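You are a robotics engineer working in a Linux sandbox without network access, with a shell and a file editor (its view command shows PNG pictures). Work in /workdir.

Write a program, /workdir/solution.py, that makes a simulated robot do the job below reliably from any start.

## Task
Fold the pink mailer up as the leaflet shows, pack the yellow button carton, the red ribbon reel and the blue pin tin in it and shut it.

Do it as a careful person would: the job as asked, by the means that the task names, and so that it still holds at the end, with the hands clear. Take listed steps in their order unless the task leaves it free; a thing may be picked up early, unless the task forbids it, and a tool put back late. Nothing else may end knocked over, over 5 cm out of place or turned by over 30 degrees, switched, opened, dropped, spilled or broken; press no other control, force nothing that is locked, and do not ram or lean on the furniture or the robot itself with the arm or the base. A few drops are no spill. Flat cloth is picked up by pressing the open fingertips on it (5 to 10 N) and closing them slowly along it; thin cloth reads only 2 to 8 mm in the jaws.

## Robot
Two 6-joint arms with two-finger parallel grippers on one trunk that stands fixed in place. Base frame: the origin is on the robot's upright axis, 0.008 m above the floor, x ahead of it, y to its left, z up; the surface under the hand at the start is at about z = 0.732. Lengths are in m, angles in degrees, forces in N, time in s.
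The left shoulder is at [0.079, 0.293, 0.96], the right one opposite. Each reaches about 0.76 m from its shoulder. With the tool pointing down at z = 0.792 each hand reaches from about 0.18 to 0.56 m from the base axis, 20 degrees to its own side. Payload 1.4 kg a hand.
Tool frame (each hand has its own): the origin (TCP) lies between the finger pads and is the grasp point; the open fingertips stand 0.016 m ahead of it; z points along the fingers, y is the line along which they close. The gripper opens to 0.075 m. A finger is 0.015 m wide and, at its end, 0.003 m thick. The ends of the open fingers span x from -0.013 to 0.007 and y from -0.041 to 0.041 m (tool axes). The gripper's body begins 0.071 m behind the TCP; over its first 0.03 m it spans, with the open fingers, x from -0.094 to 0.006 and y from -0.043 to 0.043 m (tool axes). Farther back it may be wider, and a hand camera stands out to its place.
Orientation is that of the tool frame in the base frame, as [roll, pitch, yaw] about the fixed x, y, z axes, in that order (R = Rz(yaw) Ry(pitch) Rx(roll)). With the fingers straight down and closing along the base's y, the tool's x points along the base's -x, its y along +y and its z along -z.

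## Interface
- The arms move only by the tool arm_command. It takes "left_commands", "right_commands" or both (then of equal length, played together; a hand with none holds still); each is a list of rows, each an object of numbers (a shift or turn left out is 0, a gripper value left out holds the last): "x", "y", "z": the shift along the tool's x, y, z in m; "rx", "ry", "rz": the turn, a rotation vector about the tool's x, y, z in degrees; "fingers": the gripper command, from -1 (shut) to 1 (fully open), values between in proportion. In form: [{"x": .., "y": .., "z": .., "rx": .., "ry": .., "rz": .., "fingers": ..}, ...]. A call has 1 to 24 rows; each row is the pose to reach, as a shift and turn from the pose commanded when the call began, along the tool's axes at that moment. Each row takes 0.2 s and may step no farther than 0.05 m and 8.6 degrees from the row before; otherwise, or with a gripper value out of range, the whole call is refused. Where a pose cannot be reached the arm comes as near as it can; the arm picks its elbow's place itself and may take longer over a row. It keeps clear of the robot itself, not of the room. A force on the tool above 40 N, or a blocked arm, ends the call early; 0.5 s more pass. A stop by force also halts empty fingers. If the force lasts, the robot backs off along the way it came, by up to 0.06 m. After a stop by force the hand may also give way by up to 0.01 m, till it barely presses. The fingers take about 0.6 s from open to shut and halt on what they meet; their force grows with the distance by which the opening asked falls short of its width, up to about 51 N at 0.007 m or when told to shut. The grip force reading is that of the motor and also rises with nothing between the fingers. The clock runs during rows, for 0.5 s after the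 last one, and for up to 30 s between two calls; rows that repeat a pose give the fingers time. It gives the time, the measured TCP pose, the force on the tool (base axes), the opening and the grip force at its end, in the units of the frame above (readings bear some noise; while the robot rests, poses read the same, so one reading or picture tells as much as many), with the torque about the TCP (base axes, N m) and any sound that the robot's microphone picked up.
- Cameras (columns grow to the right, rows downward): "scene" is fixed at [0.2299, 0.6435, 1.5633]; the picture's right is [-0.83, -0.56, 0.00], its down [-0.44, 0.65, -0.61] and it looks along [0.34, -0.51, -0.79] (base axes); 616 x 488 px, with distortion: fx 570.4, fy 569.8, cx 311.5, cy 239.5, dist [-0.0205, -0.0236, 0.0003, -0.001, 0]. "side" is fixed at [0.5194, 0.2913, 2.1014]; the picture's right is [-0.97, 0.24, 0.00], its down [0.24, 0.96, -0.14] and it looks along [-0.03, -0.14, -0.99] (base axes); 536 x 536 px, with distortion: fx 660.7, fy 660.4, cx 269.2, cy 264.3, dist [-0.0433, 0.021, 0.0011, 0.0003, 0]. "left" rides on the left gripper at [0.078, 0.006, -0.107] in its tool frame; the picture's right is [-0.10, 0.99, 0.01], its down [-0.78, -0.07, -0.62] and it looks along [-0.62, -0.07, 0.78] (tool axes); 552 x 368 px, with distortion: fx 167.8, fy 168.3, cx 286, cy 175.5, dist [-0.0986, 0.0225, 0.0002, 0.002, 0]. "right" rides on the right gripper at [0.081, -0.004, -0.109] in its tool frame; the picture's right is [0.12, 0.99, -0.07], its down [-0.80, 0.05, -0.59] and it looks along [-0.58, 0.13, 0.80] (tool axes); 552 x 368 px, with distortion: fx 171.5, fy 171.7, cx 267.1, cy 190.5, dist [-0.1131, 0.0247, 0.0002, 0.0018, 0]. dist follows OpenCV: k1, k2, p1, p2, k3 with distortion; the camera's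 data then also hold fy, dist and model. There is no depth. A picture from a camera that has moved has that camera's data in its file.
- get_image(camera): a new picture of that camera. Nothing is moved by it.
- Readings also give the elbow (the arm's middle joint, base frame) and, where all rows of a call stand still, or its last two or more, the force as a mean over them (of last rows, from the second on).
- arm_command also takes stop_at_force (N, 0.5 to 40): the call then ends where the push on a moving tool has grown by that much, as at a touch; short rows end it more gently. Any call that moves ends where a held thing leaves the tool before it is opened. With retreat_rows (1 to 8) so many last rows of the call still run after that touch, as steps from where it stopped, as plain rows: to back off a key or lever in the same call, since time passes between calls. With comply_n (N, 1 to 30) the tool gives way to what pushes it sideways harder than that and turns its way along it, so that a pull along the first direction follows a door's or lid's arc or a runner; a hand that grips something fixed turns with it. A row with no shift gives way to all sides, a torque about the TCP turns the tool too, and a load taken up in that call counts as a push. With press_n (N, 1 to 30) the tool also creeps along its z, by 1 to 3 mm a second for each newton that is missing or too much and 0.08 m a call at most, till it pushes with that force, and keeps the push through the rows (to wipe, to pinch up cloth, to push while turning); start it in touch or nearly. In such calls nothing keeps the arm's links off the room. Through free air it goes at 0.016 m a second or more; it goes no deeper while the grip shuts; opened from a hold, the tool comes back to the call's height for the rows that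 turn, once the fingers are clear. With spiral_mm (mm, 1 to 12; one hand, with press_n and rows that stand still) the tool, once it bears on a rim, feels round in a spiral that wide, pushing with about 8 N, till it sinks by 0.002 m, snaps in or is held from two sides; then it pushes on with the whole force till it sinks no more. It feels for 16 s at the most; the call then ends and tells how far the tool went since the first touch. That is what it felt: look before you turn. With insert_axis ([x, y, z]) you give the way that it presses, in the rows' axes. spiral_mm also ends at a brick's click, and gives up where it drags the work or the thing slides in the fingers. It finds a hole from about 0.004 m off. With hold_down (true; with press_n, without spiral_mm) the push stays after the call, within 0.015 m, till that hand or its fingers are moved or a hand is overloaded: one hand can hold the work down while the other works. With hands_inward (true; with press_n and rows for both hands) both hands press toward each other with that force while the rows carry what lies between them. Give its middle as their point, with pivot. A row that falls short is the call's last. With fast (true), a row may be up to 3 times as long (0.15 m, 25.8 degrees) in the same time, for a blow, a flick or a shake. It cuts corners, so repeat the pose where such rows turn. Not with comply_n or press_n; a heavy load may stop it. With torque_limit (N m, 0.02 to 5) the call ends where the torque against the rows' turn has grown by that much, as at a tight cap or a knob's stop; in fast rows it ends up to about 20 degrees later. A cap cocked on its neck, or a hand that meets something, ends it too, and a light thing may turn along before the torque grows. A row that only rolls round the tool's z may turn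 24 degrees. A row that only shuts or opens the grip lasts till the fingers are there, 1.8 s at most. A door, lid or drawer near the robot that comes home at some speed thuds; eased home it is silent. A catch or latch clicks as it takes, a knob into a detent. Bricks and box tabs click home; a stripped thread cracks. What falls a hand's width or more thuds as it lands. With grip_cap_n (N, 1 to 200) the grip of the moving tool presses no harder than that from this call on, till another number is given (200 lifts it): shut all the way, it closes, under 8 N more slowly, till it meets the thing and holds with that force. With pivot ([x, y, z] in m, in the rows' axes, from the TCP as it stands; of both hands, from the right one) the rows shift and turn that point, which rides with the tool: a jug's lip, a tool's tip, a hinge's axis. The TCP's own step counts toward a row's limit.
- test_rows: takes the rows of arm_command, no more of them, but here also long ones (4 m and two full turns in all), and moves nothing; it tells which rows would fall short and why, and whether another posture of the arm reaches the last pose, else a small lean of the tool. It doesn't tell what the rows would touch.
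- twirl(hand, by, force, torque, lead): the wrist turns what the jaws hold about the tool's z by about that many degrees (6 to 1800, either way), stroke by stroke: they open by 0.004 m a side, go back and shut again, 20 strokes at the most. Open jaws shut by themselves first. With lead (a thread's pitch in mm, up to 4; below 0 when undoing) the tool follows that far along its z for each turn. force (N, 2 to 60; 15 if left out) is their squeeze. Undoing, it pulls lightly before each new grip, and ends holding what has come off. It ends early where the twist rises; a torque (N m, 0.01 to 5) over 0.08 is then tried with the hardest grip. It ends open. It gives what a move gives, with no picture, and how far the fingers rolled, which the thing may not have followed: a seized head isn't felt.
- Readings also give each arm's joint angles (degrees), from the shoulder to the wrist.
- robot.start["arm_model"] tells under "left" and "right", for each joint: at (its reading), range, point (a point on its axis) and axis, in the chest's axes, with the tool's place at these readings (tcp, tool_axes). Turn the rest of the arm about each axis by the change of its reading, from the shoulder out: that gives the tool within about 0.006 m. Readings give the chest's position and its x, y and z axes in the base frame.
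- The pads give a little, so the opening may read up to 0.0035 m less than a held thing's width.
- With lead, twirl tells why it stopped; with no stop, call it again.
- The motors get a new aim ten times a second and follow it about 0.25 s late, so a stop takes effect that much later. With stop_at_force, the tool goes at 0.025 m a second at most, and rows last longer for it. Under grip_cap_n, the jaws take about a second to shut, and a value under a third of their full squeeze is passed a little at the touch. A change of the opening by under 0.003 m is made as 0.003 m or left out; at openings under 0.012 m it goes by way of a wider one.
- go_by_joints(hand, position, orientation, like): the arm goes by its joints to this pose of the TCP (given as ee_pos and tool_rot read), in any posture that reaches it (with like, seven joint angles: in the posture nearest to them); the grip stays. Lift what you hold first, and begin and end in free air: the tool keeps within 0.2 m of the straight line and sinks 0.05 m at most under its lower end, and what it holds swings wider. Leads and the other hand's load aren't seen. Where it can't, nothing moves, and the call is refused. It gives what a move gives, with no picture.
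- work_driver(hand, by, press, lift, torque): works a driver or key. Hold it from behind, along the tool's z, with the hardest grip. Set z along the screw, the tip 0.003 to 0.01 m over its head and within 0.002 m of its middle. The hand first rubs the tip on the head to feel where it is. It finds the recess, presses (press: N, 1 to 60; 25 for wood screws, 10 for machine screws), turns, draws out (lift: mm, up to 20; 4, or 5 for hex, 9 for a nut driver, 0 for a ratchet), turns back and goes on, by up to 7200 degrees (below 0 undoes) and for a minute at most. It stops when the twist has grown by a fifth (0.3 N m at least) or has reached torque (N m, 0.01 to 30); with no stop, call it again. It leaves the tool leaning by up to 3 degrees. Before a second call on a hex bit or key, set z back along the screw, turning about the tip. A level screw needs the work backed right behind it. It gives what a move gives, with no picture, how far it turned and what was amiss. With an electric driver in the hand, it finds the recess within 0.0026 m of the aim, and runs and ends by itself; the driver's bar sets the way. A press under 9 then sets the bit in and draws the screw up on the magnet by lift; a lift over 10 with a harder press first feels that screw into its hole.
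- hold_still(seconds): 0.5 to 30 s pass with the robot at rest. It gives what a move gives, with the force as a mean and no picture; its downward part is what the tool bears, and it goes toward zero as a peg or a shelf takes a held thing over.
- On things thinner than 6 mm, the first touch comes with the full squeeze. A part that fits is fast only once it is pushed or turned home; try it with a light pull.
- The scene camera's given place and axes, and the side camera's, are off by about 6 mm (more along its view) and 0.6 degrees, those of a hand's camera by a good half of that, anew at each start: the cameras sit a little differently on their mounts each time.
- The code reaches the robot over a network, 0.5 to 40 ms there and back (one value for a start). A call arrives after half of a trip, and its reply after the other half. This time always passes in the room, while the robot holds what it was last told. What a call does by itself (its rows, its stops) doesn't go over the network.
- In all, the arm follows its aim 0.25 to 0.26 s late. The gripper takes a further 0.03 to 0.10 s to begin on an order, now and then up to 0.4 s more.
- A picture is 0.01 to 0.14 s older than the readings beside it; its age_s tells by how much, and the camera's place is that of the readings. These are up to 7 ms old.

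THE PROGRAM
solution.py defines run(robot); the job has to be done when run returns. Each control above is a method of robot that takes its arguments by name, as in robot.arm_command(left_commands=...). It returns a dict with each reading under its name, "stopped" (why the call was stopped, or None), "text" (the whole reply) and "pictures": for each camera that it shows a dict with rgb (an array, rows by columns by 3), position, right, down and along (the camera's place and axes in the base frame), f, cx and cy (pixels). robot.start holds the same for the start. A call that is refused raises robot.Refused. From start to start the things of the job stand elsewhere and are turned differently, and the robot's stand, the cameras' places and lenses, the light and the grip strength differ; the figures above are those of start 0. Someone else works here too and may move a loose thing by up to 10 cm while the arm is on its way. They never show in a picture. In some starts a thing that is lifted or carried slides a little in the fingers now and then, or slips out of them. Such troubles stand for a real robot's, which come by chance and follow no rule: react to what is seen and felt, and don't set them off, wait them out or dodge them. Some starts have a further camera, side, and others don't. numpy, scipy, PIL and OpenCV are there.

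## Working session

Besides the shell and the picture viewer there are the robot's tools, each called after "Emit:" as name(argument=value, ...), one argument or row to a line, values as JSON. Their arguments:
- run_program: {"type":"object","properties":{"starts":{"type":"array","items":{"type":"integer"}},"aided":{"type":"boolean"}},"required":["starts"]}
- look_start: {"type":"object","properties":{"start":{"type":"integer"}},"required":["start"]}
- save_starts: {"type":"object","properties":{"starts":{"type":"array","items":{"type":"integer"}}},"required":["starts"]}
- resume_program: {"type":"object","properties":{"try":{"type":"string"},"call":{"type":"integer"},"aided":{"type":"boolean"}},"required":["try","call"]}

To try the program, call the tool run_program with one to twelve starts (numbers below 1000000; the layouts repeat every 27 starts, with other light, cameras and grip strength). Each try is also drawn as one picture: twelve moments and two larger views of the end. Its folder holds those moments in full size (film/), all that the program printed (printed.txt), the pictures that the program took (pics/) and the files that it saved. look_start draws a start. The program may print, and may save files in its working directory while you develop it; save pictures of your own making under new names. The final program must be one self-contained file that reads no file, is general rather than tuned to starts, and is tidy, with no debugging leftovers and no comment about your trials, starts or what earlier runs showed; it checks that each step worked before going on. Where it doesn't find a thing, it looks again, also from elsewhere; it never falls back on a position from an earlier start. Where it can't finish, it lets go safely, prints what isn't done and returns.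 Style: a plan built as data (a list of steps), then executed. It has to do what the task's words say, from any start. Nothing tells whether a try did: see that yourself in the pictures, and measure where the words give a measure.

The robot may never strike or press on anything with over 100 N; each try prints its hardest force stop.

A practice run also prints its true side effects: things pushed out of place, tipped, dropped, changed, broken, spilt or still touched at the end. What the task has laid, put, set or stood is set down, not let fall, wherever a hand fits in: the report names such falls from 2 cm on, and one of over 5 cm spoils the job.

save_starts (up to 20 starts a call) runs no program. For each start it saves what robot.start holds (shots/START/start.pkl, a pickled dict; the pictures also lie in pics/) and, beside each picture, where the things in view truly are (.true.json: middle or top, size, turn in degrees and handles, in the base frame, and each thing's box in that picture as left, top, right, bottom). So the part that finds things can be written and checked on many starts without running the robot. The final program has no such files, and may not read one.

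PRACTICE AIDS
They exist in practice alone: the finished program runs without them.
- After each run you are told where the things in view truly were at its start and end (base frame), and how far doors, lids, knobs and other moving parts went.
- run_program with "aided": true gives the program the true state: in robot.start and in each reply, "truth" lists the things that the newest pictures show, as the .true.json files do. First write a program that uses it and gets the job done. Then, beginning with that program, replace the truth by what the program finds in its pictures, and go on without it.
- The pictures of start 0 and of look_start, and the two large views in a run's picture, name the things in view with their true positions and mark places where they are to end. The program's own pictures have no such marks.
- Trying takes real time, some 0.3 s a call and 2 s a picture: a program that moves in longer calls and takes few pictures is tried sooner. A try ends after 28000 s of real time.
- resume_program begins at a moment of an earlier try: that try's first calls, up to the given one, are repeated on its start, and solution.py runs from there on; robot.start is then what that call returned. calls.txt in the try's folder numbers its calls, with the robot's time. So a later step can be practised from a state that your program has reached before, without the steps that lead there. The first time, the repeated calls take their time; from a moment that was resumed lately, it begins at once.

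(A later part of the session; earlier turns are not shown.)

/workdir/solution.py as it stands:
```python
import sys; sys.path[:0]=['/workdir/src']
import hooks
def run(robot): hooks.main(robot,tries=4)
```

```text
truly, at the start (base frame, m): pink mailer middle [0.378, 0.192, 0.734], turned -102.0 degrees; yellow button carton middle [0.511, -0.102, 0.75], turned 46.0 degrees; pink mailer inside top [0.382, 0.191, 0.735], turned -102.0 degrees; red ribbon reel middle [0.351, -0.118, 0.749], turned 149.0 degrees; blue pin tin middle [0.424, -0.13, 0.749], turned 121.0 degrees; notions board middle [0.429, -0.112, 0.737], turned -83.0 degrees; pink mailer front wall middle [0.29, 0.21, 0.734], turned to 0.0 degrees (shut 90.0, open 0.0); pink mailer right outer wall middle [0.352, 0.069, 0.734], turned to -0.0 degrees (shut 90.0, open 0.0); pink mailer back wall middle [0.467, 0.173, 0.734], turned to -0.0 degrees (shut 90.0, open 0.0); pink mailer right front ear middle [0.267, 0.096, 0.734], turned to -0.0 degrees (shut 90.0, open 0.0); pink mailer right wall top middle [0.345, 0.035, 0.734], turned to 0.0 degrees (shut 90.0, open 0.0); pink mailer right back ear middle [0.441, 0.06, 0.734], turned to 0.0 degrees (shut 90.0, open 0.0); pink mailer left outer wall middle [0.404, 0.314, 0.734], turned to -0.0 degrees (shut 90.0, open 0.0); pink mailer right inner wall middle [0.338, 0.002, 0.734], turned to 0.0 degrees (shut 90.0, open 0.0); pink mailer left front ear middle [0.315, 0.324, 0.734], turned to -0.0 degrees (shut 90.0, open 0.0); pink mailer left back ear middle [0.489, 0.287, 0.734], turned to 0.0 degrees (shut 90.0, open 0.0)
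truly, at the end (base frame, m): pink mailer middle [0.374, 0.106, 0.734], turned -86.0 degrees; blue pin tin middle [0.365, 0.107, 0.743], turned 107.0 degrees; pink mailer right wall top middle [0.38, 0.016, 0.796], turned to 92.5 degrees (shut 90.0, open 0.0); pink mailer left wall top middle [0.367, 0.196, 0.796], turned to 93.2 degrees (shut 90.0, open 0.0); notions board middle [0.429, -0.109, 0.737], turned -83.0 degrees; pink mailer left lid wing middle [0.366, 0.188, 0.779], turned to 88.9 degrees (shut 90.0, open 0.0); pink mailer right outer wall middle [0.38, 0.013, 0.765], turned to 89.6 degrees (shut 90.0, open 0.0); pink mailer right lid wing middle [0.377, 0.025, 0.779], turned to 92.0 degrees (shut 90.0, open 0.0); pink mailer left outer wall middle [0.367, 0.199, 0.765], turned to 89.6 degrees (shut 90.0, open 0.0); pink mailer right inner wall middle [0.38, 0.02, 0.765], turned to 86.8 degrees (shut 90.0, open 0.0); pink mailer lid middle [0.374, 0.106, 0.802], turned to 83.6 degrees (shut 90.0, open 0.0); pink mailer tuck flap middle [0.318, 0.102, 0.78], turned to 95.3 degrees (shut 90.0, open 0.0); pink mailer front wall middle [0.314, 0.102, 0.765], turned to 89.4 degrees (shut 90.0, open 0.0); pink mailer back wall middle [0.432, 0.11, 0.765], turned to 90.8 degrees (shut 90.0, open 0.0); small yellow t-shirt middle [0.382, 0.722, 0.767], its own corners (two of the hem, then the upper outer ends) [[0.352, 0.708, 0.745], [0.378, 0.704, 0.737], [0.449, 0.642, 0.737], [0.346, 0.819, 0.738]], the middle of its top edge [0.424, 0.743, 0.738], 21% lying open; washing tub middle [0.382, 0.724, 0.775], turned -85.0 degrees
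truly, parts that move: pink mailer front wall turns from 90 (shut) to 0 (open) degrees: 0 at the start, 0 to 141.2 on the way, 89.4 at the end; pink mailer right outer wall turns from 90 (shut) to 0 (open) degrees: -0 at the start, -0.7 to 90.4 on the way, 89.6 at the end; pink mailer back wall turns from 90 (shut) to 0 (open) degrees: -0 at the start, -0 to 142.9 on the way, 90.8 at the end; pink mailer right front ear turns from 90 (shut) to 0 (open) degrees: -0 at the start, -13.1 to 152.6 on the way, 89.5 at the end; pink mailer right wall top turns from 90 (shut) to 0 (open) degrees: 0 at the start, 0 to 93.9 on the way, 92.5 at the end; pink mailer right back ear turns from 90 (shut) to 0 (open) degrees: 0 at the start, -14.5 to 151.7 on the way, 89.5 at the end; pink mailer left outer wall turns from 90 (shut) to 0 (open) degrees: -0 at the start, -0 to 90.5 on the way, 89.6 at the end; pink mailer right inner wall turns from 90 (shut) to 0 (open) degrees: 0 at the start, 0 to 110.3 on the way, 86.8 at the end
fold the back wall up: the left hand cannot reach that far
shut the lid: the lid crease stands at 85 degrees
shut the lid: the lid crease stands at 85 degrees

start 30: the program ran to its end; ended at 952 s after 1302 calls; force stops 0; side effects: none; picture: runs/114_start30/film.png
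truly, at the start (base frame, m): pink mailer middle [0.313, 0.127, 0.736], turned -67.0 degrees; yellow button carton middle [0.428, -0.195, 0.751], turned 120.0 degrees; pink mailer inside top [0.316, 0.129, 0.737], turned -67.0 degrees; red ribbon reel middle [0.293, -0.126, 0.751], turned -140.0 degrees; blue pin tin middle [0.347, -0.159, 0.751], turned 20.0 degrees; pink mailer right outer wall middle [0.361, 0.012, 0.736], turned to -0.0 degrees (shut 90.0, open 0.0); pink mailer front wall middle [0.229, 0.092, 0.736], turned to 0.0 degrees (shut 90.0, open 0.0); notions board middle [0.359, -0.154, 0.739], turned -115.0 degrees; pink mailer back wall middle [0.396, 0.162, 0.736], turned to -0.0 degrees (shut 90.0, open 0.0); pink mailer right front ear middle [0.275, -0.014, 0.736], turned to -0.0 degrees (shut 90.0, open 0.0); pink mailer right wall top middle [0.374, -0.02, 0.736], turned to 0.0 degrees (shut 90.0, open 0.0); pink mailer right back ear middle [0.44, 0.054, 0.736], turned to 0.0 degrees (shut 90.0, open 0.0); pink mailer right inner wall middle [0.387, -0.052, 0.736], turned to 0.0 degrees (shut 90.0, open 0.0); pink mailer left outer wall middle [0.265, 0.243, 0.736], turned to -0.0 degrees (shut 90.0, open 0.0); pink mailer left front ear middle [0.186, 0.2, 0.736], turned to -0.0 degrees (shut 90.0, open 0.0); pink mailer left back ear middle [0.35, 0.269, 0.736], turned to 0.0 degrees (shut 90.0, open 0.0)
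truly, at the end (base frame, m): pink mailer right wall top middle [0.378, -0.036, 0.799], turned to 92.7 degrees (shut 90.0, open 0.0); pink mailer left wall top middle [0.373, 0.144, 0.799], turned to 92.8 degrees (shut 90.0, open 0.0); notions board middle [0.359, -0.154, 0.739], turned -115.0 degrees; pink mailer right outer wall middle [0.378, -0.04, 0.768], turned to 89.6 degrees (shut 90.0, open 0.0); pink mailer right lid wing middle [0.379, -0.027, 0.773], turned to 92.0 degrees (shut 90.0, open 0.0); pink mailer right inner wall middle [0.378, -0.033, 0.768], turned to 86.6 degrees (shut 90.0, open 0.0); pink mailer left outer wall middle [0.373, 0.147, 0.768], turned to 89.6 degrees (shut 90.0, open 0.0); pink mailer left lid wing middle [0.374, 0.136, 0.773], turned to 89.0 degrees (shut 90.0, open 0.0); pink mailer left inner wall middle [0.373, 0.14, 0.768], turned to 86.5 degrees (shut 90.0, open 0.0); pink mailer lid middle [0.376, 0.054, 0.797], turned to 91.5 degrees (shut 90.0, open 0.0); pink mailer back wall middle [0.434, 0.055, 0.768], turned to 90.8 degrees (shut 90.0, open 0.0); pink mailer tuck flap middle [0.319, 0.052, 0.766], turned to 88.1 degrees (shut 90.0, open 0.0); pink mailer front wall middle [0.316, 0.052, 0.767], turned to 89.4 degrees (shut 90.0, open 0.0); open mailing box middle [0.668, 0.443, 0.796], turned -9.0 degrees; small yellow t-shirt middle [0.428, 0.636, 0.769], its own corners (two of the hem, then the upper outer ends) [[0.396, 0.627, 0.747], [0.421, 0.618, 0.74], [0.481, 0.546, 0.74], [0.408, 0.737, 0.74]], the middle of its top edge [0.473, 0.65, 0.74], 21% lying open; washing tub middle [0.428, 0.637, 0.779], turned -94.0 degrees
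truly, parts that move: pink mailer right outer wall turns from 90 (shut) to 0 (open) degrees: -0 at the start, -0 to 90.4 on the way, 89.6 at the end; pink mailer front wall turns from 90 (shut) to 0 (open) degrees: 0 at the start, 0 to 138.6 on the way, 89.4 at the end; pink mailer back wall turns from 90 (shut) to 0 (open) degrees: -0 at the start, -0 to 144.4 on the way, 90.8 at the end; pink mailer right front ear turns from 90 (shut) to 0 (open) degrees: -0 at the start, -7.8 to 147.5 on the way, 89.5 at the end; pink mailer right wall top turns from 90 (shut) to 0 (open) degrees: 0 at the start, 0 to 98.2 on the way, 92.7 at the end; pink mailer right back ear turns from 90 (shut) to 0 (open) degrees: 0 at the start, -19.1 to 148 on the way, 89.5 at the end; pink mailer right inner wall turns from 90 (shut) to 0 (open) degrees: 0 at the start, 0 to 107.3 on the way, 86.6 at the end; pink mailer left outer wall turns from 90 (shut) to 0 (open) degrees: -0 at the start, -0 to 90.4 on the way, 89.6 at the end
slide the blank within reach: the blank did not slide all the way
slide the blank within reach: the blank did not slide all the way

start 34: the program ran to its end; ended at 942 s after 1230 calls; force stops 0; side effects: none; picture: runs/114_start34/film.png
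truly, at the start (base frame, m): pink mailer middle [0.348, 0.094, 0.741], turned -79.0 degrees; yellow button carton middle [0.457, -0.227, 0.757], turned 136.0 degrees; pink mailer inside top [0.352, 0.095, 0.742], turned -79.0 degrees; red ribbon reel middle [0.307, -0.225, 0.758], turned 7.0 degrees; blue pin tin middle [0.376, -0.238, 0.756], turned 52.0 degrees; pink mailer front wall middle [0.259, 0.077, 0.741], turned to 0.0 degrees (shut 90.0, open 0.0); pink mailer back wall middle [0.437, 0.112, 0.741], turned to -0.0 degrees (shut 90.0, open 0.0); pink mailer left outer wall middle [0.323, 0.217, 0.741], turned to -0.0 degrees (shut 90.0, open 0.0); pink mailer left front ear middle [0.237, 0.191, 0.741], turned to -0.0 degrees (shut 90.0, open 0.0); pink mailer right outer wall middle [0.372, -0.028, 0.741], turned to -0.0 degrees (shut 90.0, open 0.0); pink mailer right front ear middle [0.283, -0.037, 0.741], turned to -0.0 degrees (shut 90.0, open 0.0); pink mailer left wall top middle [0.316, 0.251, 0.741], turned to 0.0 degrees (shut 90.0, open 0.0); pink mailer left back ear middle [0.412, 0.226, 0.741], turned to 0.0 degrees (shut 90.0, open 0.0); pink mailer right wall top middle [0.379, -0.063, 0.741], turned to 0.0 degrees (shut 90.0, open 0.0); pink mailer right back ear middle [0.458, -0.002, 0.741], turned to 0.0 degrees (shut 90.0, open 0.0); notions board middle [0.373, -0.232, 0.744], turned -87.0 degrees
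truly, at the end (base frame, m): pink mailer right wall top middle [0.379, -0.076, 0.804], turned to 92.7 degrees (shut 90.0, open 0.0); pink mailer left wall top middle [0.388, 0.104, 0.804], turned to 92.7 degrees (shut 90.0, open 0.0); notions board middle [0.373, -0.232, 0.744], turned -87.0 degrees; pink mailer right outer wall middle [0.379, -0.079, 0.773], turned to 89.6 degrees (shut 90.0, open 0.0); pink mailer right lid wing middle [0.38, -0.067, 0.778], turned to 92.3 degrees (shut 90.0, open 0.0); pink mailer right inner wall middle [0.379, -0.072, 0.773], turned to 86.6 degrees (shut 90.0, open 0.0); pink mailer left outer wall middle [0.388, 0.107, 0.773], turned to 89.6 degrees (shut 90.0, open 0.0); pink mailer left lid wing middle [0.389, 0.096, 0.778], turned to 89.2 degrees (shut 90.0, open 0.0); pink mailer left inner wall middle [0.388, 0.1, 0.773], turned to 86.7 degrees (shut 90.0, open 0.0); pink mailer lid middle [0.384, 0.014, 0.802], turned to 91.5 degrees (shut 90.0, open 0.0); pink mailer back wall middle [0.442, 0.011, 0.773], turned to 90.8 degrees (shut 90.0, open 0.0); pink mailer tuck flap middle [0.327, 0.017, 0.771], turned to 88.1 degrees (shut 90.0, open 0.0); pink mailer front wall middle [0.324, 0.017, 0.772], turned to 89.4 degrees (shut 90.0, open 0.0); small yellow t-shirt middle [0.447, 0.563, 0.774], its own corners (two of the hem, then the upper outer ends) [[0.414, 0.555, 0.752], [0.439, 0.545, 0.745], [0.496, 0.471, 0.744], [0.43, 0.665, 0.745]], the middle of its top edge [0.492, 0.575, 0.745], 21% lying open; washing tub middle [0.446, 0.564, 0.78], turned -96.0 degrees; open mailing box middle [0.749, 0.356, 0.801], turned -124.0 degrees
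truly, parts that move: pink mailer front wall turns from 90 (shut) to 0 (open) degrees: 0 at the start, 0 to 141.3 on the way, 89.4 at the end; pink mailer back wall turns from 90 (shut) to 0 (open) degrees: -0 at the start, -0 to 144.4 on the way, 90.8 at the end; pink mailer left outer wall turns from 90 (shut) to 0 (open) degrees: -0 at the start, -0 to 90.4 on the way, 89.6 at the end; pink mailer left front ear turns from 90 (shut) to 0 (open) degrees: -0 at the start, -13.4 to 149.4 on the way, 89.5 at the end; pink mailer right outer wall turns from 90 (shut) to 0 (open) degrees: -0 at the start, -0 to 90.5 on the way, 89.6 at the end; pink mailer right front ear turns from 90 (shut) to 0 (open) degrees: -0 at the start, -13.4 to 153.9 on the way, 89.5 at the end; pink mailer left wall top turns from 90 (shut) to 0 (open) degrees: 0 at the start, 0 to 93.9 on the way, 92.7 at the end; pink mailer left back ear turns from 90 (shut) to 0 (open) degrees: 0 at the start, -19.1 to 143.3 on the way, 89.5 at the end

start 39: the program ran to its end; ended at 1038 s after 1310 calls; force stops 0; side effects: none; picture: runs/114_start39/film.png
truly, at the start (base frame, m): pink mailer middle [0.373, 0.041, 0.742], turned -74.0 degrees; yellow button carton middle [0.544, -0.279, 0.758], turned -152.0 degrees; pink mailer inside top [0.377, 0.042, 0.743], turned -74.0 degrees; red ribbon reel middle [0.389, -0.329, 0.758], turned 16.0 degrees; blue pin tin middle [0.469, -0.297, 0.758], turned -104.0 degrees; pink mailer front wall middle [0.286, 0.017, 0.742], turned to 0.0 degrees (shut 90.0, open 0.0); notions board middle [0.481, -0.302, 0.745], turned -79.0 degrees; pink mailer right front ear middle [0.319, -0.095, 0.742], turned to -0.0 degrees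 (shut 90.0, open 0.0); pink mailer left front ear middle [0.256, 0.129, 0.742], turned to -0.0 degrees (shut 90.0, open 0.0); pink mailer right outer wall middle [0.407, -0.079, 0.742], turned to -0.0 degrees (shut 90.0, open 0.0); pink mailer left outer wall middle [0.339, 0.162, 0.742], turned to -0.0 degrees (shut 90.0, open 0.0); pink mailer right inner wall middle [0.426, -0.146, 0.742], turned to 0.0 degrees (shut 90.0, open 0.0); pink mailer right wall top middle [0.417, -0.113, 0.742], turned to 0.0 degrees (shut 90.0, open 0.0); pink mailer left wall top middle [0.33, 0.195, 0.742], turned to 0.0 degrees (shut 90.0, open 0.0); pink mailer back wall middle [0.46, 0.066, 0.742], turned to -0.0 degrees (shut 90.0, open 0.0); pink mailer left inner wall middle [0.321, 0.228, 0.742], turned to 0.0 degrees (shut 90.0, open 0.0)
truly, at the end (base frame, m): pink mailer right wall top middle [0.386, -0.084, 0.805], turned to 92.7 degrees (shut 90.0, open 0.0); pink mailer left wall top middle [0.401, 0.095, 0.805], turned to 90.9 degrees (shut 90.0, open 0.0); pink mailer right outer wall middle [0.386, -0.088, 0.774], turned to 89.6 degrees (shut 90.0, open 0.0); pink mailer left outer wall middle [0.401, 0.099, 0.774], turned to 89.6 degrees (shut 90.0, open 0.0); pink mailer left lid wing middle [0.402, 0.088, 0.779], turned to 89.1 degrees (shut 90.0, open 0.0); pink mailer right inner wall middle [0.387, -0.081, 0.774], turned to 86.6 degrees (shut 90.0, open 0.0); pink mailer left inner wall middle [0.401, 0.092, 0.774], turned to 88.5 degrees (shut 90.0, open 0.0); pink mailer right lid wing middle [0.388, -0.075, 0.779], turned to 93.3 degrees (shut 90.0, open 0.0); notions board middle [0.481, -0.302, 0.745], turned -79.0 degrees; pink mailer lid middle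 [0.394, 0.005, 0.803], turned to 91.5 degrees (shut 90.0, open 0.0); pink mailer front wall middle [0.335, 0.01, 0.773], turned to 89.4 degrees (shut 90.0, open 0.0); pink mailer back wall middle [0.452, 0.001, 0.774], turned to 90.8 degrees (shut 90.0, open 0.0); small yellow t-shirt middle [0.478, 0.52, 0.775], its own corners (two of the hem, then the upper outer ends) [[0.445, 0.511, 0.753], [0.47, 0.503, 0.746], [0.529, 0.429, 0.745], [0.46, 0.622, 0.746]], the middle of its top edge [0.523, 0.533, 0.746], 21% lying open; washing tub middle [0.477, 0.522, 0.781], turned -95.0 degrees; open mailing box middle [0.789, 0.374, 0.802], turned 15.0 degrees
truly, parts that move: pink mailer front wall turns from 90 (shut) to 0 (open) degrees: 0 at the start, 0 to 125.4 on the way, 89.4 at the end; pink mailer right front ear turns from 90 (shut) to 0 (open) degrees: -0 at the start, -0 to 146.6 on the way, 89.5 at the end; pink mailer left front ear turns from 90 (shut) to 0 (open) degrees: -0 at the start, -0 to 145.4 on the way, 89.5 at the end; pink mailer right outer wall turns from 90 (shut) to 0 (open) degrees: -0 at the start, -0 to 90.5 on the way, 89.6 at the end; pink mailer left outer wall turns from 90 (shut) to 0 (open) degrees: -0 at the start, -0 to 90.5 on the way, 89.6 at the end; pink mailer right inner wall turns from 90 (shut) to 0 (open) degrees: 0 at the start, 0 to 106 on the way, 86.6 at the end; pink mailer right wall top turns from 90 (shut) to 0 (open) degrees: 0 at the start, 0 to 97.8 on the way, 92.7 at the end; pink mailer left wall top turns from 90 (shut) to 0 (open) degrees: 0 at the start, 0 to 98.3 on the way, 90.9 at the end
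shut the lid: the lid crease stands at 84 degrees
shut the lid: the lid crease stands at 84 degrees

start 47: the program ran to its end; ended at 983 s after 1288 calls; force stops 0; side effects: none; picture: runs/114_start47/film.png
truly, at the start (base frame, m): pink mailer middle [0.413, 0.133, 0.744], turned -131.0 degrees; yellow button carton middle [0.419, -0.159, 0.76], turned 112.0 degrees; pink mailer inside top [0.416, 0.13, 0.745], turned -131.0 degrees; red ribbon reel middle [0.278, -0.122, 0.76], turned -49.0 degrees; blue pin tin middle [0.351, -0.122, 0.76], turned -105.0 degrees; pink mailer front wall middle [0.344, 0.192, 0.744], turned to 0.0 degrees (shut 90.0, open 0.0); pink mailer left front ear middle [0.421, 0.279, 0.744], turned to -0.0 degrees (shut 90.0, open 0.0); pink mailer right front ear middle [0.27, 0.103, 0.744], turned to -0.0 degrees (shut 90.0, open 0.0); notions board middle [0.353, -0.135, 0.747], turned -105.0 degrees; pink mailer left outer wall middle [0.494, 0.228, 0.744], turned to -0.0 degrees (shut 90.0, open 0.0); pink mailer right outer wall middle [0.332, 0.038, 0.744], turned to -0.0 degrees (shut 90.0, open 0.0); pink mailer left wall top middle [0.517, 0.254, 0.744], turned to 0.0 degrees (shut 90.0, open 0.0); pink mailer right inner wall middle [0.287, -0.014, 0.744], turned to 0.0 degrees (shut 90.0, open 0.0); pink mailer back wall middle [0.482, 0.074, 0.744], turned to -0.0 degrees (shut 90.0, open 0.0); pink mailer right wall top middle [0.309, 0.012, 0.744], turned to 0.0 degrees (shut 90.0, open 0.0); pink mailer right back ear middle [0.405, -0.013, 0.744], turned to 0.0 degrees (shut 90.0, open 0.0)
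truly, at the end (base frame, m): pink mailer right wall top middle [0.365, -0.029, 0.807], turned to 92.7 degrees (shut 90.0, open 0.0); pink mailer left wall top middle [0.369, 0.152, 0.807], turned to 93.4 degrees (shut 90.0, open 0.0); notions board middle [0.353, -0.135, 0.747], turned -105.0 degrees; pink mailer right outer wall middle [0.365, -0.032, 0.776], turned to 89.6 degrees (shut 90.0, open 0.0); pink mailer right lid wing middle [0.366, -0.02, 0.781], turned to 89.9 degrees (shut 90.0, open 0.0); pink mailer right inner wall middle [0.365, -0.025, 0.775], turned to 86.7 degrees (shut 90.0, open 0.0); pink mailer left outer wall middle [0.37, 0.155, 0.776], turned to 89.6 degrees (shut 90.0, open 0.0); pink mailer left inner wall middle [0.369, 0.148, 0.775], turned to 85.9 degrees (shut 90.0, open 0.0); pink mailer left lid wing middle [0.37, 0.142, 0.781], turned to 94.3 degrees (shut 90.0, open 0.0); pink mailer lid middle [0.368, 0.062, 0.804], turned to 91.5 degrees (shut 90.0, open 0.0); pink mailer back wall middle [0.426, 0.06, 0.775], turned to 90.8 degrees (shut 90.0, open 0.0); pink mailer tuck flap middle [0.311, 0.063, 0.774], turned to 88.1 degrees (shut 90.0, open 0.0); pink mailer front wall middle [0.308, 0.063, 0.775], turned to 89.4 degrees (shut 90.0, open 0.0); small yellow t-shirt middle [0.447, 0.65, 0.777], its own corners (two of the hem, then the upper outer ends) [[0.414, 0.643, 0.755], [0.439, 0.633, 0.747], [0.495, 0.559, 0.747], [0.43, 0.753, 0.748]], the middle of its top edge [0.492, 0.663, 0.748], 21% lying open; washing tub middle [0.446, 0.652, 0.783], turned -96.0 degrees; mailer leaflet middle [0.801, 0.097, 0.875], turned -96.0 degrees
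truly, parts that move: pink mailer front wall turns from 90 (shut) to 0 (open) degrees: 0 at the start, 0 to 140.9 on the way, 89.4 at the end; pink mailer left front ear turns from 90 (shut) to 0 (open) degrees: -0 at the start, -12.7 to 149.3 on the way, 89.5 at the end; pink mailer right front ear turns from 90 (shut) to 0 (open) degrees: -0 at the start, -12.7 to 150.7 on the way, 89.5 at the end; pink mailer left outer wall turns from 90 (shut) to 0 (open) degrees: -0 at the start, -0 to 90.5 on the way, 89.6 at the end; pink mailer right outer wall turns from 90 (shut) to 0 (open) degrees: -0 at the start, -0 to 90.4 on the way, 89.6 at the end; pink mailer left wall top turns from 90 (shut) to 0 (open) degrees: 0 at the start, 0 to 99.5 on the way, 93.4 at the end; pink mailer right inner wall turns from 90 (shut) to 0 (open) degrees: 0 at the start, 0 to 110.7 on the way, 86.7 at the end; pink mailer back wall turns from 90 (shut) to 0 (open) degrees: -0 at the start, -0.1 to 142.6 on the way, 90.8 at the end
slide the blank within reach: the blank did not slide all the way
lift the front wall off the table: the front crease stands at 5 degrees

start 51: the program ran to its end; ended at 966 s after 1264 calls; force stops 0; side effects: none; picture: runs/114_start51/film.png
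truly, at the start (base frame, m): pink mailer middle [0.472, 0.167, 0.739], turned -91.0 degrees; yellow button carton middle [0.399, -0.132, 0.754], turned -5.0 degrees; pink mailer inside top [0.476, 0.167, 0.74], turned -91.0 degrees; red ribbon reel middle [0.473, -0.148, 0.755], turned -149.0 degrees; blue pin tin middle [0.557, -0.185, 0.755], turned 105.0 degrees; pink mailer front wall middle [0.382, 0.169, 0.739], turned to 0.0 degrees (shut 90.0, open 0.0); pink mailer right front ear middle [0.38, 0.053, 0.739], turned to -0.0 degrees (shut 90.0, open 0.0); pink mailer left front ear middle [0.385, 0.285, 0.739], turned to -0.0 degrees (shut 90.0, open 0.0); pink mailer right outer wall middle [0.469, 0.042, 0.739], turned to -0.0 degrees (shut 90.0, open 0.0); pink mailer left outer wall middle [0.475, 0.292, 0.739], turned to -0.0 degrees (shut 90.0, open 0.0); pink mailer right wall top middle [0.468, 0.007, 0.739], turned to 0.0 degrees (shut 90.0, open 0.0); pink mailer left wall top middle [0.476, 0.327, 0.739], turned to 0.0 degrees (shut 90.0, open 0.0); pink mailer right inner wall middle [0.468, -0.027, 0.739], turned to 0.0 degrees (shut 90.0, open 0.0); pink mailer back wall middle [0.563, 0.165, 0.739], turned to -0.0 degrees (shut 90.0, open 0.0); pink mailer left inner wall middle [0.476, 0.361, 0.739], turned to 0.0 degrees (shut 90.0, open 0.0); pink mailer right back ear middle [0.558, 0.049, 0.739], turned to 0.0 degrees (shut 90.0, open 0.0)
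truly, at the end (base frame, m): pink mailer right wall top middle [0.404, -0.031, 0.801], turned to 92.7 degrees (shut 90.0, open 0.0); pink mailer left wall top middle [0.402, 0.15, 0.801], turned to 93.3 degrees (shut 90.0, open 0.0); pink mailer right outer wall middle [0.404, -0.034, 0.77], turned to 89.6 degrees (shut 90.0, open 0.0); pink mailer right lid wing middle [0.405, -0.023, 0.776], turned to 89.7 degrees (shut 90.0, open 0.0); pink mailer right inner wall middle [0.404, -0.027, 0.77], turned to 86.6 degrees (shut 90.0, open 0.0); notions board middle [0.474, -0.159, 0.742], turned 82.0 degrees; pink mailer left outer wall middle [0.402, 0.153, 0.77], turned to 89.6 degrees (shut 90.0, open 0.0); pink mailer left lid wing middle [0.403, 0.142, 0.776], turned to 89.0 degrees (shut 90.0, open 0.0); pink mailer left inner wall middle [0.402, 0.146, 0.77], turned to 86.0 degrees (shut 90.0, open 0.0); pink mailer lid middle [0.404, 0.059, 0.799], turned to 91.5 degrees (shut 90.0, open 0.0); pink mailer tuck flap middle [0.347, 0.059, 0.769], turned to 88.1 degrees (shut 90.0, open 0.0); pink mailer front wall middle [0.344, 0.059, 0.77], turned to 89.4 degrees (shut 90.0, open 0.0); pink mailer back wall middle [0.462, 0.06, 0.77], turned to 90.8 degrees (shut 90.0, open 0.0); small yellow t-shirt middle [0.47, 0.651, 0.771], its own corners (two of the hem, then the upper outer ends) [[0.44, 0.637, 0.749], [0.466, 0.632, 0.742], [0.535, 0.569, 0.742], [0.437, 0.748, 0.742]], the middle of its top edge [0.513, 0.671, 0.743], 21% lying open; washing tub middle [0.47, 0.652, 0.778], turned -86.0 degrees; open mailing box middle [0.737, 0.529, 0.799], turned 144.0 degrees
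truly, parts that move: pink mailer front wall turns from 90 (shut) to 0 (open) degrees: 0 at the start, 0 to 141.3 on the way, 89.4 at the end; pink mailer right front ear turns from 90 (shut) to 0 (open) degrees: -0 at the start, -13.4 to 146.9 on the way, 89.5 at the end; pink mailer left front ear turns from 90 (shut) to 0 (open) degrees: -0 at the start, -13.4 to 145.2 on the way, 89.5 at the end; pink mailer right outer wall turns from 90 (shut) to 0 (open) degrees: -0 at the start, -0 to 90.4 on the way, 89.6 at the end; pink mailer left outer wall turns from 90 (shut) to 0 (open) degrees: -0 at the start, -0 to 90.5 on the way, 89.6 at the end; pink mailer right wall top turns from 90 (shut) to 0 (open) degrees: 0 at the start, 0 to 94 on the way, 92.7 at the end; pink mailer left wall top turns from 90 (shut) to 0 (open) degrees: 0 at the start, 0 to 99.2 on the way, 93.3 at the end; pink mailer right inner wall turns from 90 (shut) to 0 (open) degrees: 0 at the start, 0 to 110.7 on the way, 86.6 at the end
pack the yellow button carton: the yellow button carton has slipped out of the fingers

start 50: the program ran to its end; ended at 1019 s after 1333 calls; force stops 0; side effects: none; picture: runs/114_start50/film.png
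truly, at the start (base frame, m): pink mailer middle [0.468, 0.202, 0.746], turned -60.0 degrees; yellow button carton middle [0.589, -0.066, 0.76], turned 69.0 degrees; pink mailer inside top [0.472, 0.204, 0.747], turned -60.0 degrees; red ribbon reel middle [0.389, -0.115, 0.762], turned 117.0 degrees; blue pin tin middle [0.493, -0.114, 0.761], turned -36.0 degrees; pink mailer front wall middle [0.39, 0.157, 0.746], turned to 0.0 degrees (shut 90.0, open 0.0); pink mailer left front ear middle [0.333, 0.258, 0.746], turned to -0.0 degrees (shut 90.0, open 0.0); pink mailer right front ear middle [0.449, 0.057, 0.746], turned to -0.0 degrees (shut 90.0, open 0.0); pink mailer left outer wall middle [0.406, 0.31, 0.746], turned to -0.0 degrees (shut 90.0, open 0.0); pink mailer left wall top middle [0.388, 0.34, 0.746], turned to 0.0 degrees (shut 90.0, open 0.0); pink mailer left inner wall middle [0.371, 0.37, 0.746], turned to 0.0 degrees (shut 90.0, open 0.0); pink mailer right outer wall middle [0.531, 0.094, 0.746], turned to -0.0 degrees (shut 90.0, open 0.0); pink mailer right wall top middle [0.549, 0.064, 0.746], turned to 0.0 degrees (shut 90.0, open 0.0); pink mailer back wall middle [0.547, 0.248, 0.746], turned to -0.0 degrees (shut 90.0, open 0.0); pink mailer left back ear middle [0.487, 0.347, 0.746], turned to 0.0 degrees (shut 90.0, open 0.0); pink mailer right inner wall middle [0.566, 0.034, 0.746], turned to 0.0 degrees (shut 90.0, open 0.0)
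truly, at the end (base frame, m): pink mailer left wall top middle [0.418, 0.235, 0.809], turned to 91.6 degrees (shut 90.0, open 0.0); pink mailer right wall top middle [0.433, 0.055, 0.809], turned to 92.7 degrees (shut 90.0, open 0.0); notions board middle [0.496, -0.085, 0.749], turned -82.0 degrees; pink mailer left outer wall middle [0.418, 0.238, 0.778], turned to 89.6 degrees (shut 90.0, open 0.0); pink mailer right outer wall middle [0.433, 0.051, 0.778], turned to 89.6 degrees (shut 90.0, open 0.0); pink mailer left lid wing middle [0.42, 0.226, 0.783], turned to 90.4 degrees (shut 90.0, open 0.0); pink mailer right lid wing middle [0.433, 0.063, 0.783], turned to 89.1 degrees (shut 90.0, open 0.0); pink mailer left inner wall middle [0.419, 0.231, 0.778], turned to 87.7 degrees (shut 90.0, open 0.0); pink mailer right inner wall middle [0.432, 0.059, 0.778], turned to 86.6 degrees (shut 90.0, open 0.0); pink mailer lid middle [0.426, 0.145, 0.807], turned to 91.5 degrees (shut 90.0, open 0.0); pink mailer tuck flap middle [0.369, 0.14, 0.776], turned to 88.1 degrees (shut 90.0, open 0.0); pink mailer front wall middle [0.366, 0.14, 0.777], turned to 89.4 degrees (shut 90.0, open 0.0); pink mailer back wall middle [0.484, 0.149, 0.778], turned to 90.8 degrees (shut 90.0, open 0.0); small yellow t-shirt middle [0.522, 0.703, 0.779], its own corners (two of the hem, then the upper outer ends) [[0.49, 0.692, 0.757], [0.516, 0.685, 0.75], [0.58, 0.617, 0.75], [0.495, 0.803, 0.75]], the middle of its top edge [0.566, 0.72, 0.75], 21% lying open; washing tub middle [0.521, 0.705, 0.788], turned -90.0 degrees; open mailing box middle [0.783, 0.551, 0.806], turned -156.0 degrees
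truly, parts that move: pink mailer front wall turns from 90 (shut) to 0 (open) degrees: 0 at the start, 0 to 139.3 on the way, 89.4 at the end; pink mailer left front ear turns from 90 (shut) to 0 (open) degrees: -0 at the start, -9.3 to 145.9 on the way, 89.5 at the end; pink mailer right front ear turns from 90 (shut) to 0 (open) degrees: -0 at the start, -9.3 to 148.9 on the way, 89.5 at the end; pink mailer left outer wall turns from 90 (shut) to 0 (open) degrees: -0 at the start, -0 to 90.5 on the way, 89.6 at the end; pink mailer left wall top turns from 90 (shut) to 0 (open) degrees: 0 at the start, 0 to 98.4 on the way, 91.6 at the end; pink mailer left inner wall turns from 90 (shut) to 0 (open) degrees: 0 at the start, 0 to 105.6 on the way, 87.7 at the end; pink mailer right outer wall turns from 90 (shut) to 0 (open) degrees: -0 at the start, -0 to 90.4 on the way, 89.6 at the end; pink mailer right wall top turns from 90 (shut) to 0 (open) degrees: 0 at the start, 0 to 94 on the way, 92.7 at the end
pack the blue pin tin: the blue pin tin has slipped out of the fingers
```

```bash
cd /workdir && cat src/j_lid.py src/z_plan.py
```

```text
from i_packing import *


# ---------------------------------------------------------------- the lid

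HINGE = np.array([59, 5, 63.2])
POST = Way((-14, 30, 150), leaning(-90, 15, 34))


def along(angle):
    """The direction of a panel that has come so far from upright toward the front."""
    return rot(Y, -angle) @ Z


def fold_wing(hand):
    """Sweeps a wing inward, well past square. It is pushed low down, where the lid gives least."""
    def at(angle, push=0):
        give, height, radius = (interp(angle, (0, 12, 50, 100, 150), values) for values in (
            (lid - 4, lid + 6, lid + 8, 0, -9), (36, 36, 36, 48, 52), (40, 40, 40, 37, 37)))
        swung = rot(Z, angle)
        place = HINGE + 77 * Y + height * along(give) + swung @ (3, radius, 0)
        axes = leaning(interp(angle, (0, 120), (55, 70)), interp(angle, (0, 70, 150), (-15, -5, 35)), 52)
        return Way(place, axes, 0, -push * swung @ X)

    lid = hand.job.mailer.folds['lid']
    hand.swing(at(0).but((20, 42, 36)))
    hand.go(at(0).but(20 * X), speed=90)
    hand.follow([at(0)] + [at(angle, 2.8) for angle in (12, 26, 40, 55, 70, 85, 100)], within=8)
    hand.follow([at(angle, 2.5) for angle in (115, 130, 142, 154)], within=4)
    hand.job.wait(SETTING_TIME)
    hand.go(*(at(angle) for angle in (135, 115, 95, 80)), at(80).but((0, 60, 10)), speed=70)
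    hand.park()
    hand.job.expect({f'{hand.side} wing': 88})
    hand.job.look(f'{hand.side} wing')


def bend_tuck(hand):
    """Takes the tuck flap by its faces and rolls it toward the front."""
    def at(lid, tuck, gap=0, twist=0):
        place = HINGE + 51 * Y + 114.6 * along(lid - 1) + 23 * along(lid + tuck - 1)
        return Way(place, leaning(-90, lid + tuck, 56), gap, torque=-twist * Y)

    now = hand.job.mailer.folds['lid'], hand.job.mailer.folds['tuck']
    hand.swing(at(*now, 40).back(75))
    hand.go(at(*now, 40), speed=80)
    hand.go(at(*now, 12), at(*now), grip=35)
    if not 1 < hand.width < 8:
        raise Trouble('the tuck flap is not between the fingers')
    hand.go(*(at(*stage, twist=.2) for stage in np.linspace(now, (-26, 106), 6)[1:]), spin=45)
    hand.job.wait(2 * SETTING_TIME)
    hand.go(at(-14, 86), at(-3, 68), at(-3, 68, 24), at(-3, 68, 24).back(75), speed=80, spin=50)
    hand.park()
    hand.job.expect({'lid': -4, 'tuck': 59})
    hand.job.look('lid', 'tuck')


def straddle(lid, tuck, on_tuck=0, on_lid=0, gap=None):
    """One finger outside the tuck flap, the other on the lid's back."""
    pitch, inward = max(-8, lid - 32), along(lid + 90)
    reach = 114.6 * along(lid) + 40 * along(lid + tuck) - HALF_CARD * along(lid + tuck + 90)
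    gap = gap or (reach @ inward + HALF_CARD) / (along(pitch + 90) @ inward)
    return one_finger(HINGE + reach, leaning(-90, pitch, 45), gap, X, on_tuck * along(lid + tuck + 90) + on_lid * inward)


def lower_lid(hand):
    """Bends the tuck flap past square against the other hand, and brings the lid down with it held so."""
    job, other = hand.job, hand.other
    lid, tuck = job.mailer.folds['lid'] - 4, job.mailer.folds['tuck']
    over = straddle(lid, tuck, gap=65)
    other.swing(POST.but((-40, 90, 20)))
    hand.swing(over.but((0, 90, 35)))
    job.check()
    other.go(POST.but(-30 * X), POST, speed=90)
    hand.go(over.but(30 * Z), over.but(8 * Z), speed=80)
    stages = (lid + 2, tuck + 6, 1), (4, tuck + 8, 1.5), (7, 75, 2.5), (6, 86, 3.5), (6, 96, 4)
    hand.follow([straddle(*stage, gap=65) for stage in stages], grip=25)
    other.go(POST.but(-30 * X), POST.but((-40, 150, 0)), speed=120)
    hand.follow([straddle(angle, interp(angle, (10, 40, 70), (106, 112, 112)), 3, 2.5) for angle in range(10, 71, 10)])


def shut_lid(hand):
    """Brings the lid down and presses it home."""
    def on_lid(lid, pitch, gap, push, radius=78):
        place = HINGE + radius * along(lid) - HALF_CARD * along(lid + 90)
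        return one_finger(place, leaning(-90, pitch, 45), gap, -X, push * along(lid + 90))

    job = hand.job
    if job.mailer.folds['lid'] < 64:
        lower_lid(hand)
        hand.go(on_lid(73, 22, 50, 3), on_lid(75, 8, 58, 3), on_lid(78, 5, 72, 3), keep=True)
    else:
        hand.swing(on_lid(50, 3, 72, 0).but(30 * Z))
    for stage in (84, 3, 72, 4, 86), (91, 3, 72, 6, 92), (91, 3, 72, 12, 92):
        hand.go(on_lid(*stage))
    job.wait(2 * SETTING_TIME)
    hand.go(*(on_lid(angle, 3, 72, 0, 92) for angle in (90, 80, 60, 40)), on_lid(40, 3, 72, 0, 92).but((0, 90, 40)))
    hand.other.park()
    hand.park()
    job.wait(SETTING_TIME)
    job.expect({'lid': 91, 'tuck': 89})
    job.look('lid')
from j_lid import *


# ---------------------------------------------------------------- the plan

@dataclass
class Step:
    """what: in words. hold: how the other hand holds the mailer. goal: fold -> its least angle."""
    what: str
    action: callable
    side: str = None
    details: tuple = ()
    hold: Way = None
    goal: dict = field(default_factory=dict)
    tries: int = 4


def side_steps(side):
    folded = {f'{side} outer': 80}
    return [Step(f'make room for the {side} wall', make_room, side, (FOR_SIDE_WALL[side],), CLAMP),
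            Step(f'roll the {side} wall over', roll_side, side, hold=CLAMP, goal=folded),
            Step(f'lock the {side} wall', lock_side, side, hold=CLAMP, goal=folded)]


PLAN = [
    Step('find the mailer', calibrate),
    Step('slide the blank within reach', slide_blank, tries=5),
    Step('lift the front wall off the table', lift_front, 'left', goal={'front': 10}, tries=14),
    Step('fold the front wall up', fold_front, 'right', hold=ON_BASE, goal={'front': 70}),
    Step('make room for the back wall', make_room, 'right', (FOR_BACK_WALL,), CLAMP),
    Step('lift the back wall off the table', lift_back, 'right', hold=CLAMP, goal={'back': 15}),
    Step('make room for the ears', make_room, 'right', (FOR_EARS,), CLAMP),
    Step('fold the back wall up', fold_back, 'left', hold=ON_FLAP, goal={'back': 70}),
    *(Step(f'fold the {side} {wall} ear in', fold_ear, side, (wall,), ON_FLAP, {f'{side} {wall} ear': 72})
      for side in HANDS for wall in ('back', 'front')),
    *side_steps('right'),
    *side_steps('left'),
    Step('move the box between the arms', make_room, 'left', (FOR_PACKING,), CLAMP),
    *(Step(f'pack the {thing.name}', pack, 'right', (thing, leeway), tries=8)
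      for thing, leeway in zip(THINGS, (14, 14, np.inf))),
    *(Step(f'see that the {thing.name} still lies right', pack, 'right', (thing, np.inf)) for thing in THINGS[:-1]),
    *(Step(f'fold the {side} lid wing in', fold_wing, side, hold=CLAMP, goal={f'{side} wing': 76})
      for side in reversed(HANDS)),
    Step('bend the tuck flap', bend_tuck, 'left', hold=CLAMP, goal={'tuck': 45}),
    Step('shut the lid', shut_lid, 'right', goal={'lid': 86}),
]
FOLDS = list(dict.fromkeys(name for step in PLAN for name in step.goal))
MENDABLE = fold_front, fold_back, fold_ear, roll_side, fold_wing, bend_tuck


def shortfall(job, step, leeway=0):
    """What is amiss with the step's folds, in words; None if nothing is."""
    for name, least in step.goal.items():
        if job.mailer.folds[name] < least - leeway:
            return f'the {name} crease stands at {job.mailer.folds[name]:.0f} degrees'
    return None


def attempt(job, step):
    if not step.side:
        return step.action(job)
    hand = job.hands[step.side]
    if step.hold is not ON_FLAP:
        hold(hand, None)
    hold(hand.other, step.hold)
    hold(hand, None)
    if not step.hold:
        hand.other.park()
    job.loose |= set(step.goal)
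    return step.action(hand, *step.details) or shortfall(job, step)


def clear_hands(job):
    for hand in sorted(job.hands.values(), key=lambda hand: hand.holding is not None):
        with suppress(Trouble):
            hand.let_go()


def repairs(job, done):
    """The steps to do again: those whose folds have come undone, and the placing of a shifted mailer."""
    again = [step for step in done if step.action in MENDABLE and shortfall(job, step, 18)]
    if job.spot and job.mailer.apart(job.spot) > 50:
        again += [step for step in done if step.action in (slide_blank, make_room)][-1:]
    return again if job.spot and job.mailer.folds['lid'] < 20 else []


def carry_out(job, step, done=()):
    """Tries a step till it is seen to have worked. Gives what was amiss last, or None."""
    for _ in range(step.tries):
        try:
            amiss = attempt(job, step)
        except Trouble as trouble:
            amiss = str(trouble)
            clear_hands(job)
        if not amiss:
            return None
        print(f'{step.what}: {amiss}')
        if job.spot:
            with suppress(Trouble):
                job.look(*(name for name in FOLDS if name in job.loose))
        if any(carry_out(job, repair) for repair in repairs(job, done)):
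            break
    return amiss


def run(robot):
    job = Job(robot)
    for number, step in enumerate(PLAN):
        if carry_out(job, step, PLAN[:number]):
            clear_hands(job)
            print('Not done:', '; '.join(left.what for left in PLAN[number:]))
            return
    print('The mailer is folded, packed and shut.')
```

```bash
cd /workdir && cat lg.sh mv.sh callno.sh stub.sh; ls; ls tries 2>/dev/null | tail -20
```

```text
#!/bin/bash
# lg.sh RUN: failures and the fold results in short
cd /workdir; for d in runs/$1*; do echo "== $d $(grep -E '\] .* ok' $d/log.txt | sed -E 's/^#[0-9]+ [0-9]+s \[([0-9]+)\].* ok [-0-9,]+/\1:/' | grep = | tr '\n' ' ')"; grep -E 'FAIL|EXTRA|CRASH|Error' $d/log.txt | grep -v "'heard': 'click" | sed 's/the \(left\|right\) hand is caught on something/caught/; s/Trouble//' | cut -c1-${2:-170}; done; date +%H:%M
#!/bin/bash
# mv.sh RUN from to
awk -v a=$2 -v b=$3 '{n=substr($1,2)+0; if(n>=a&&n<=b) print}' $(ls -d /workdir/runs/$1 2>/dev/null || ls -d /workdir/runs/$1*)/moves.txt | sed 's/-0\b/0/g' | cut -c1-${4:-140}
#!/bin/bash
# callno.sh run step : the call number at which that step ended well
cd /workdir; python3 - "$@" <<'PY'
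import sys; sys.path[:0]=['/workdir/src']
import hooks
for run in sys.argv[2:]:
    C=[l.split() for l in open(f'runs/{run}/calls.txt') if l.split() and l.split()[0].isdigit()]
    for d in hooks.pickles(f'runs/{run}/states.pkl'):
        if d['i']==int(sys.argv[1])+1: print(run,'n',d['spy']['n'],'clock',d['clock'],[' '.join(c[:2]+c[3:4]) for c in C if abs(int(c[0])-d['spy']['n'])<2],'of',C[-1][0])
PY
#!/bin/bash
# stub.sh ARGS: solution.py becomes the development stub
printf "import sys; sys.path[:0]=['/workdir/src']\nimport hooks\ndef run(robot): hooks.main(robot,$1)\n" > /workdir/solution.py
build.py
callno.sh
dev
last.sh
lg.sh
logs.sh
mv.sh
pics
runs
shots
show.sh
solution.py
src
start0
stub.sh
table.pkl
tmp
```

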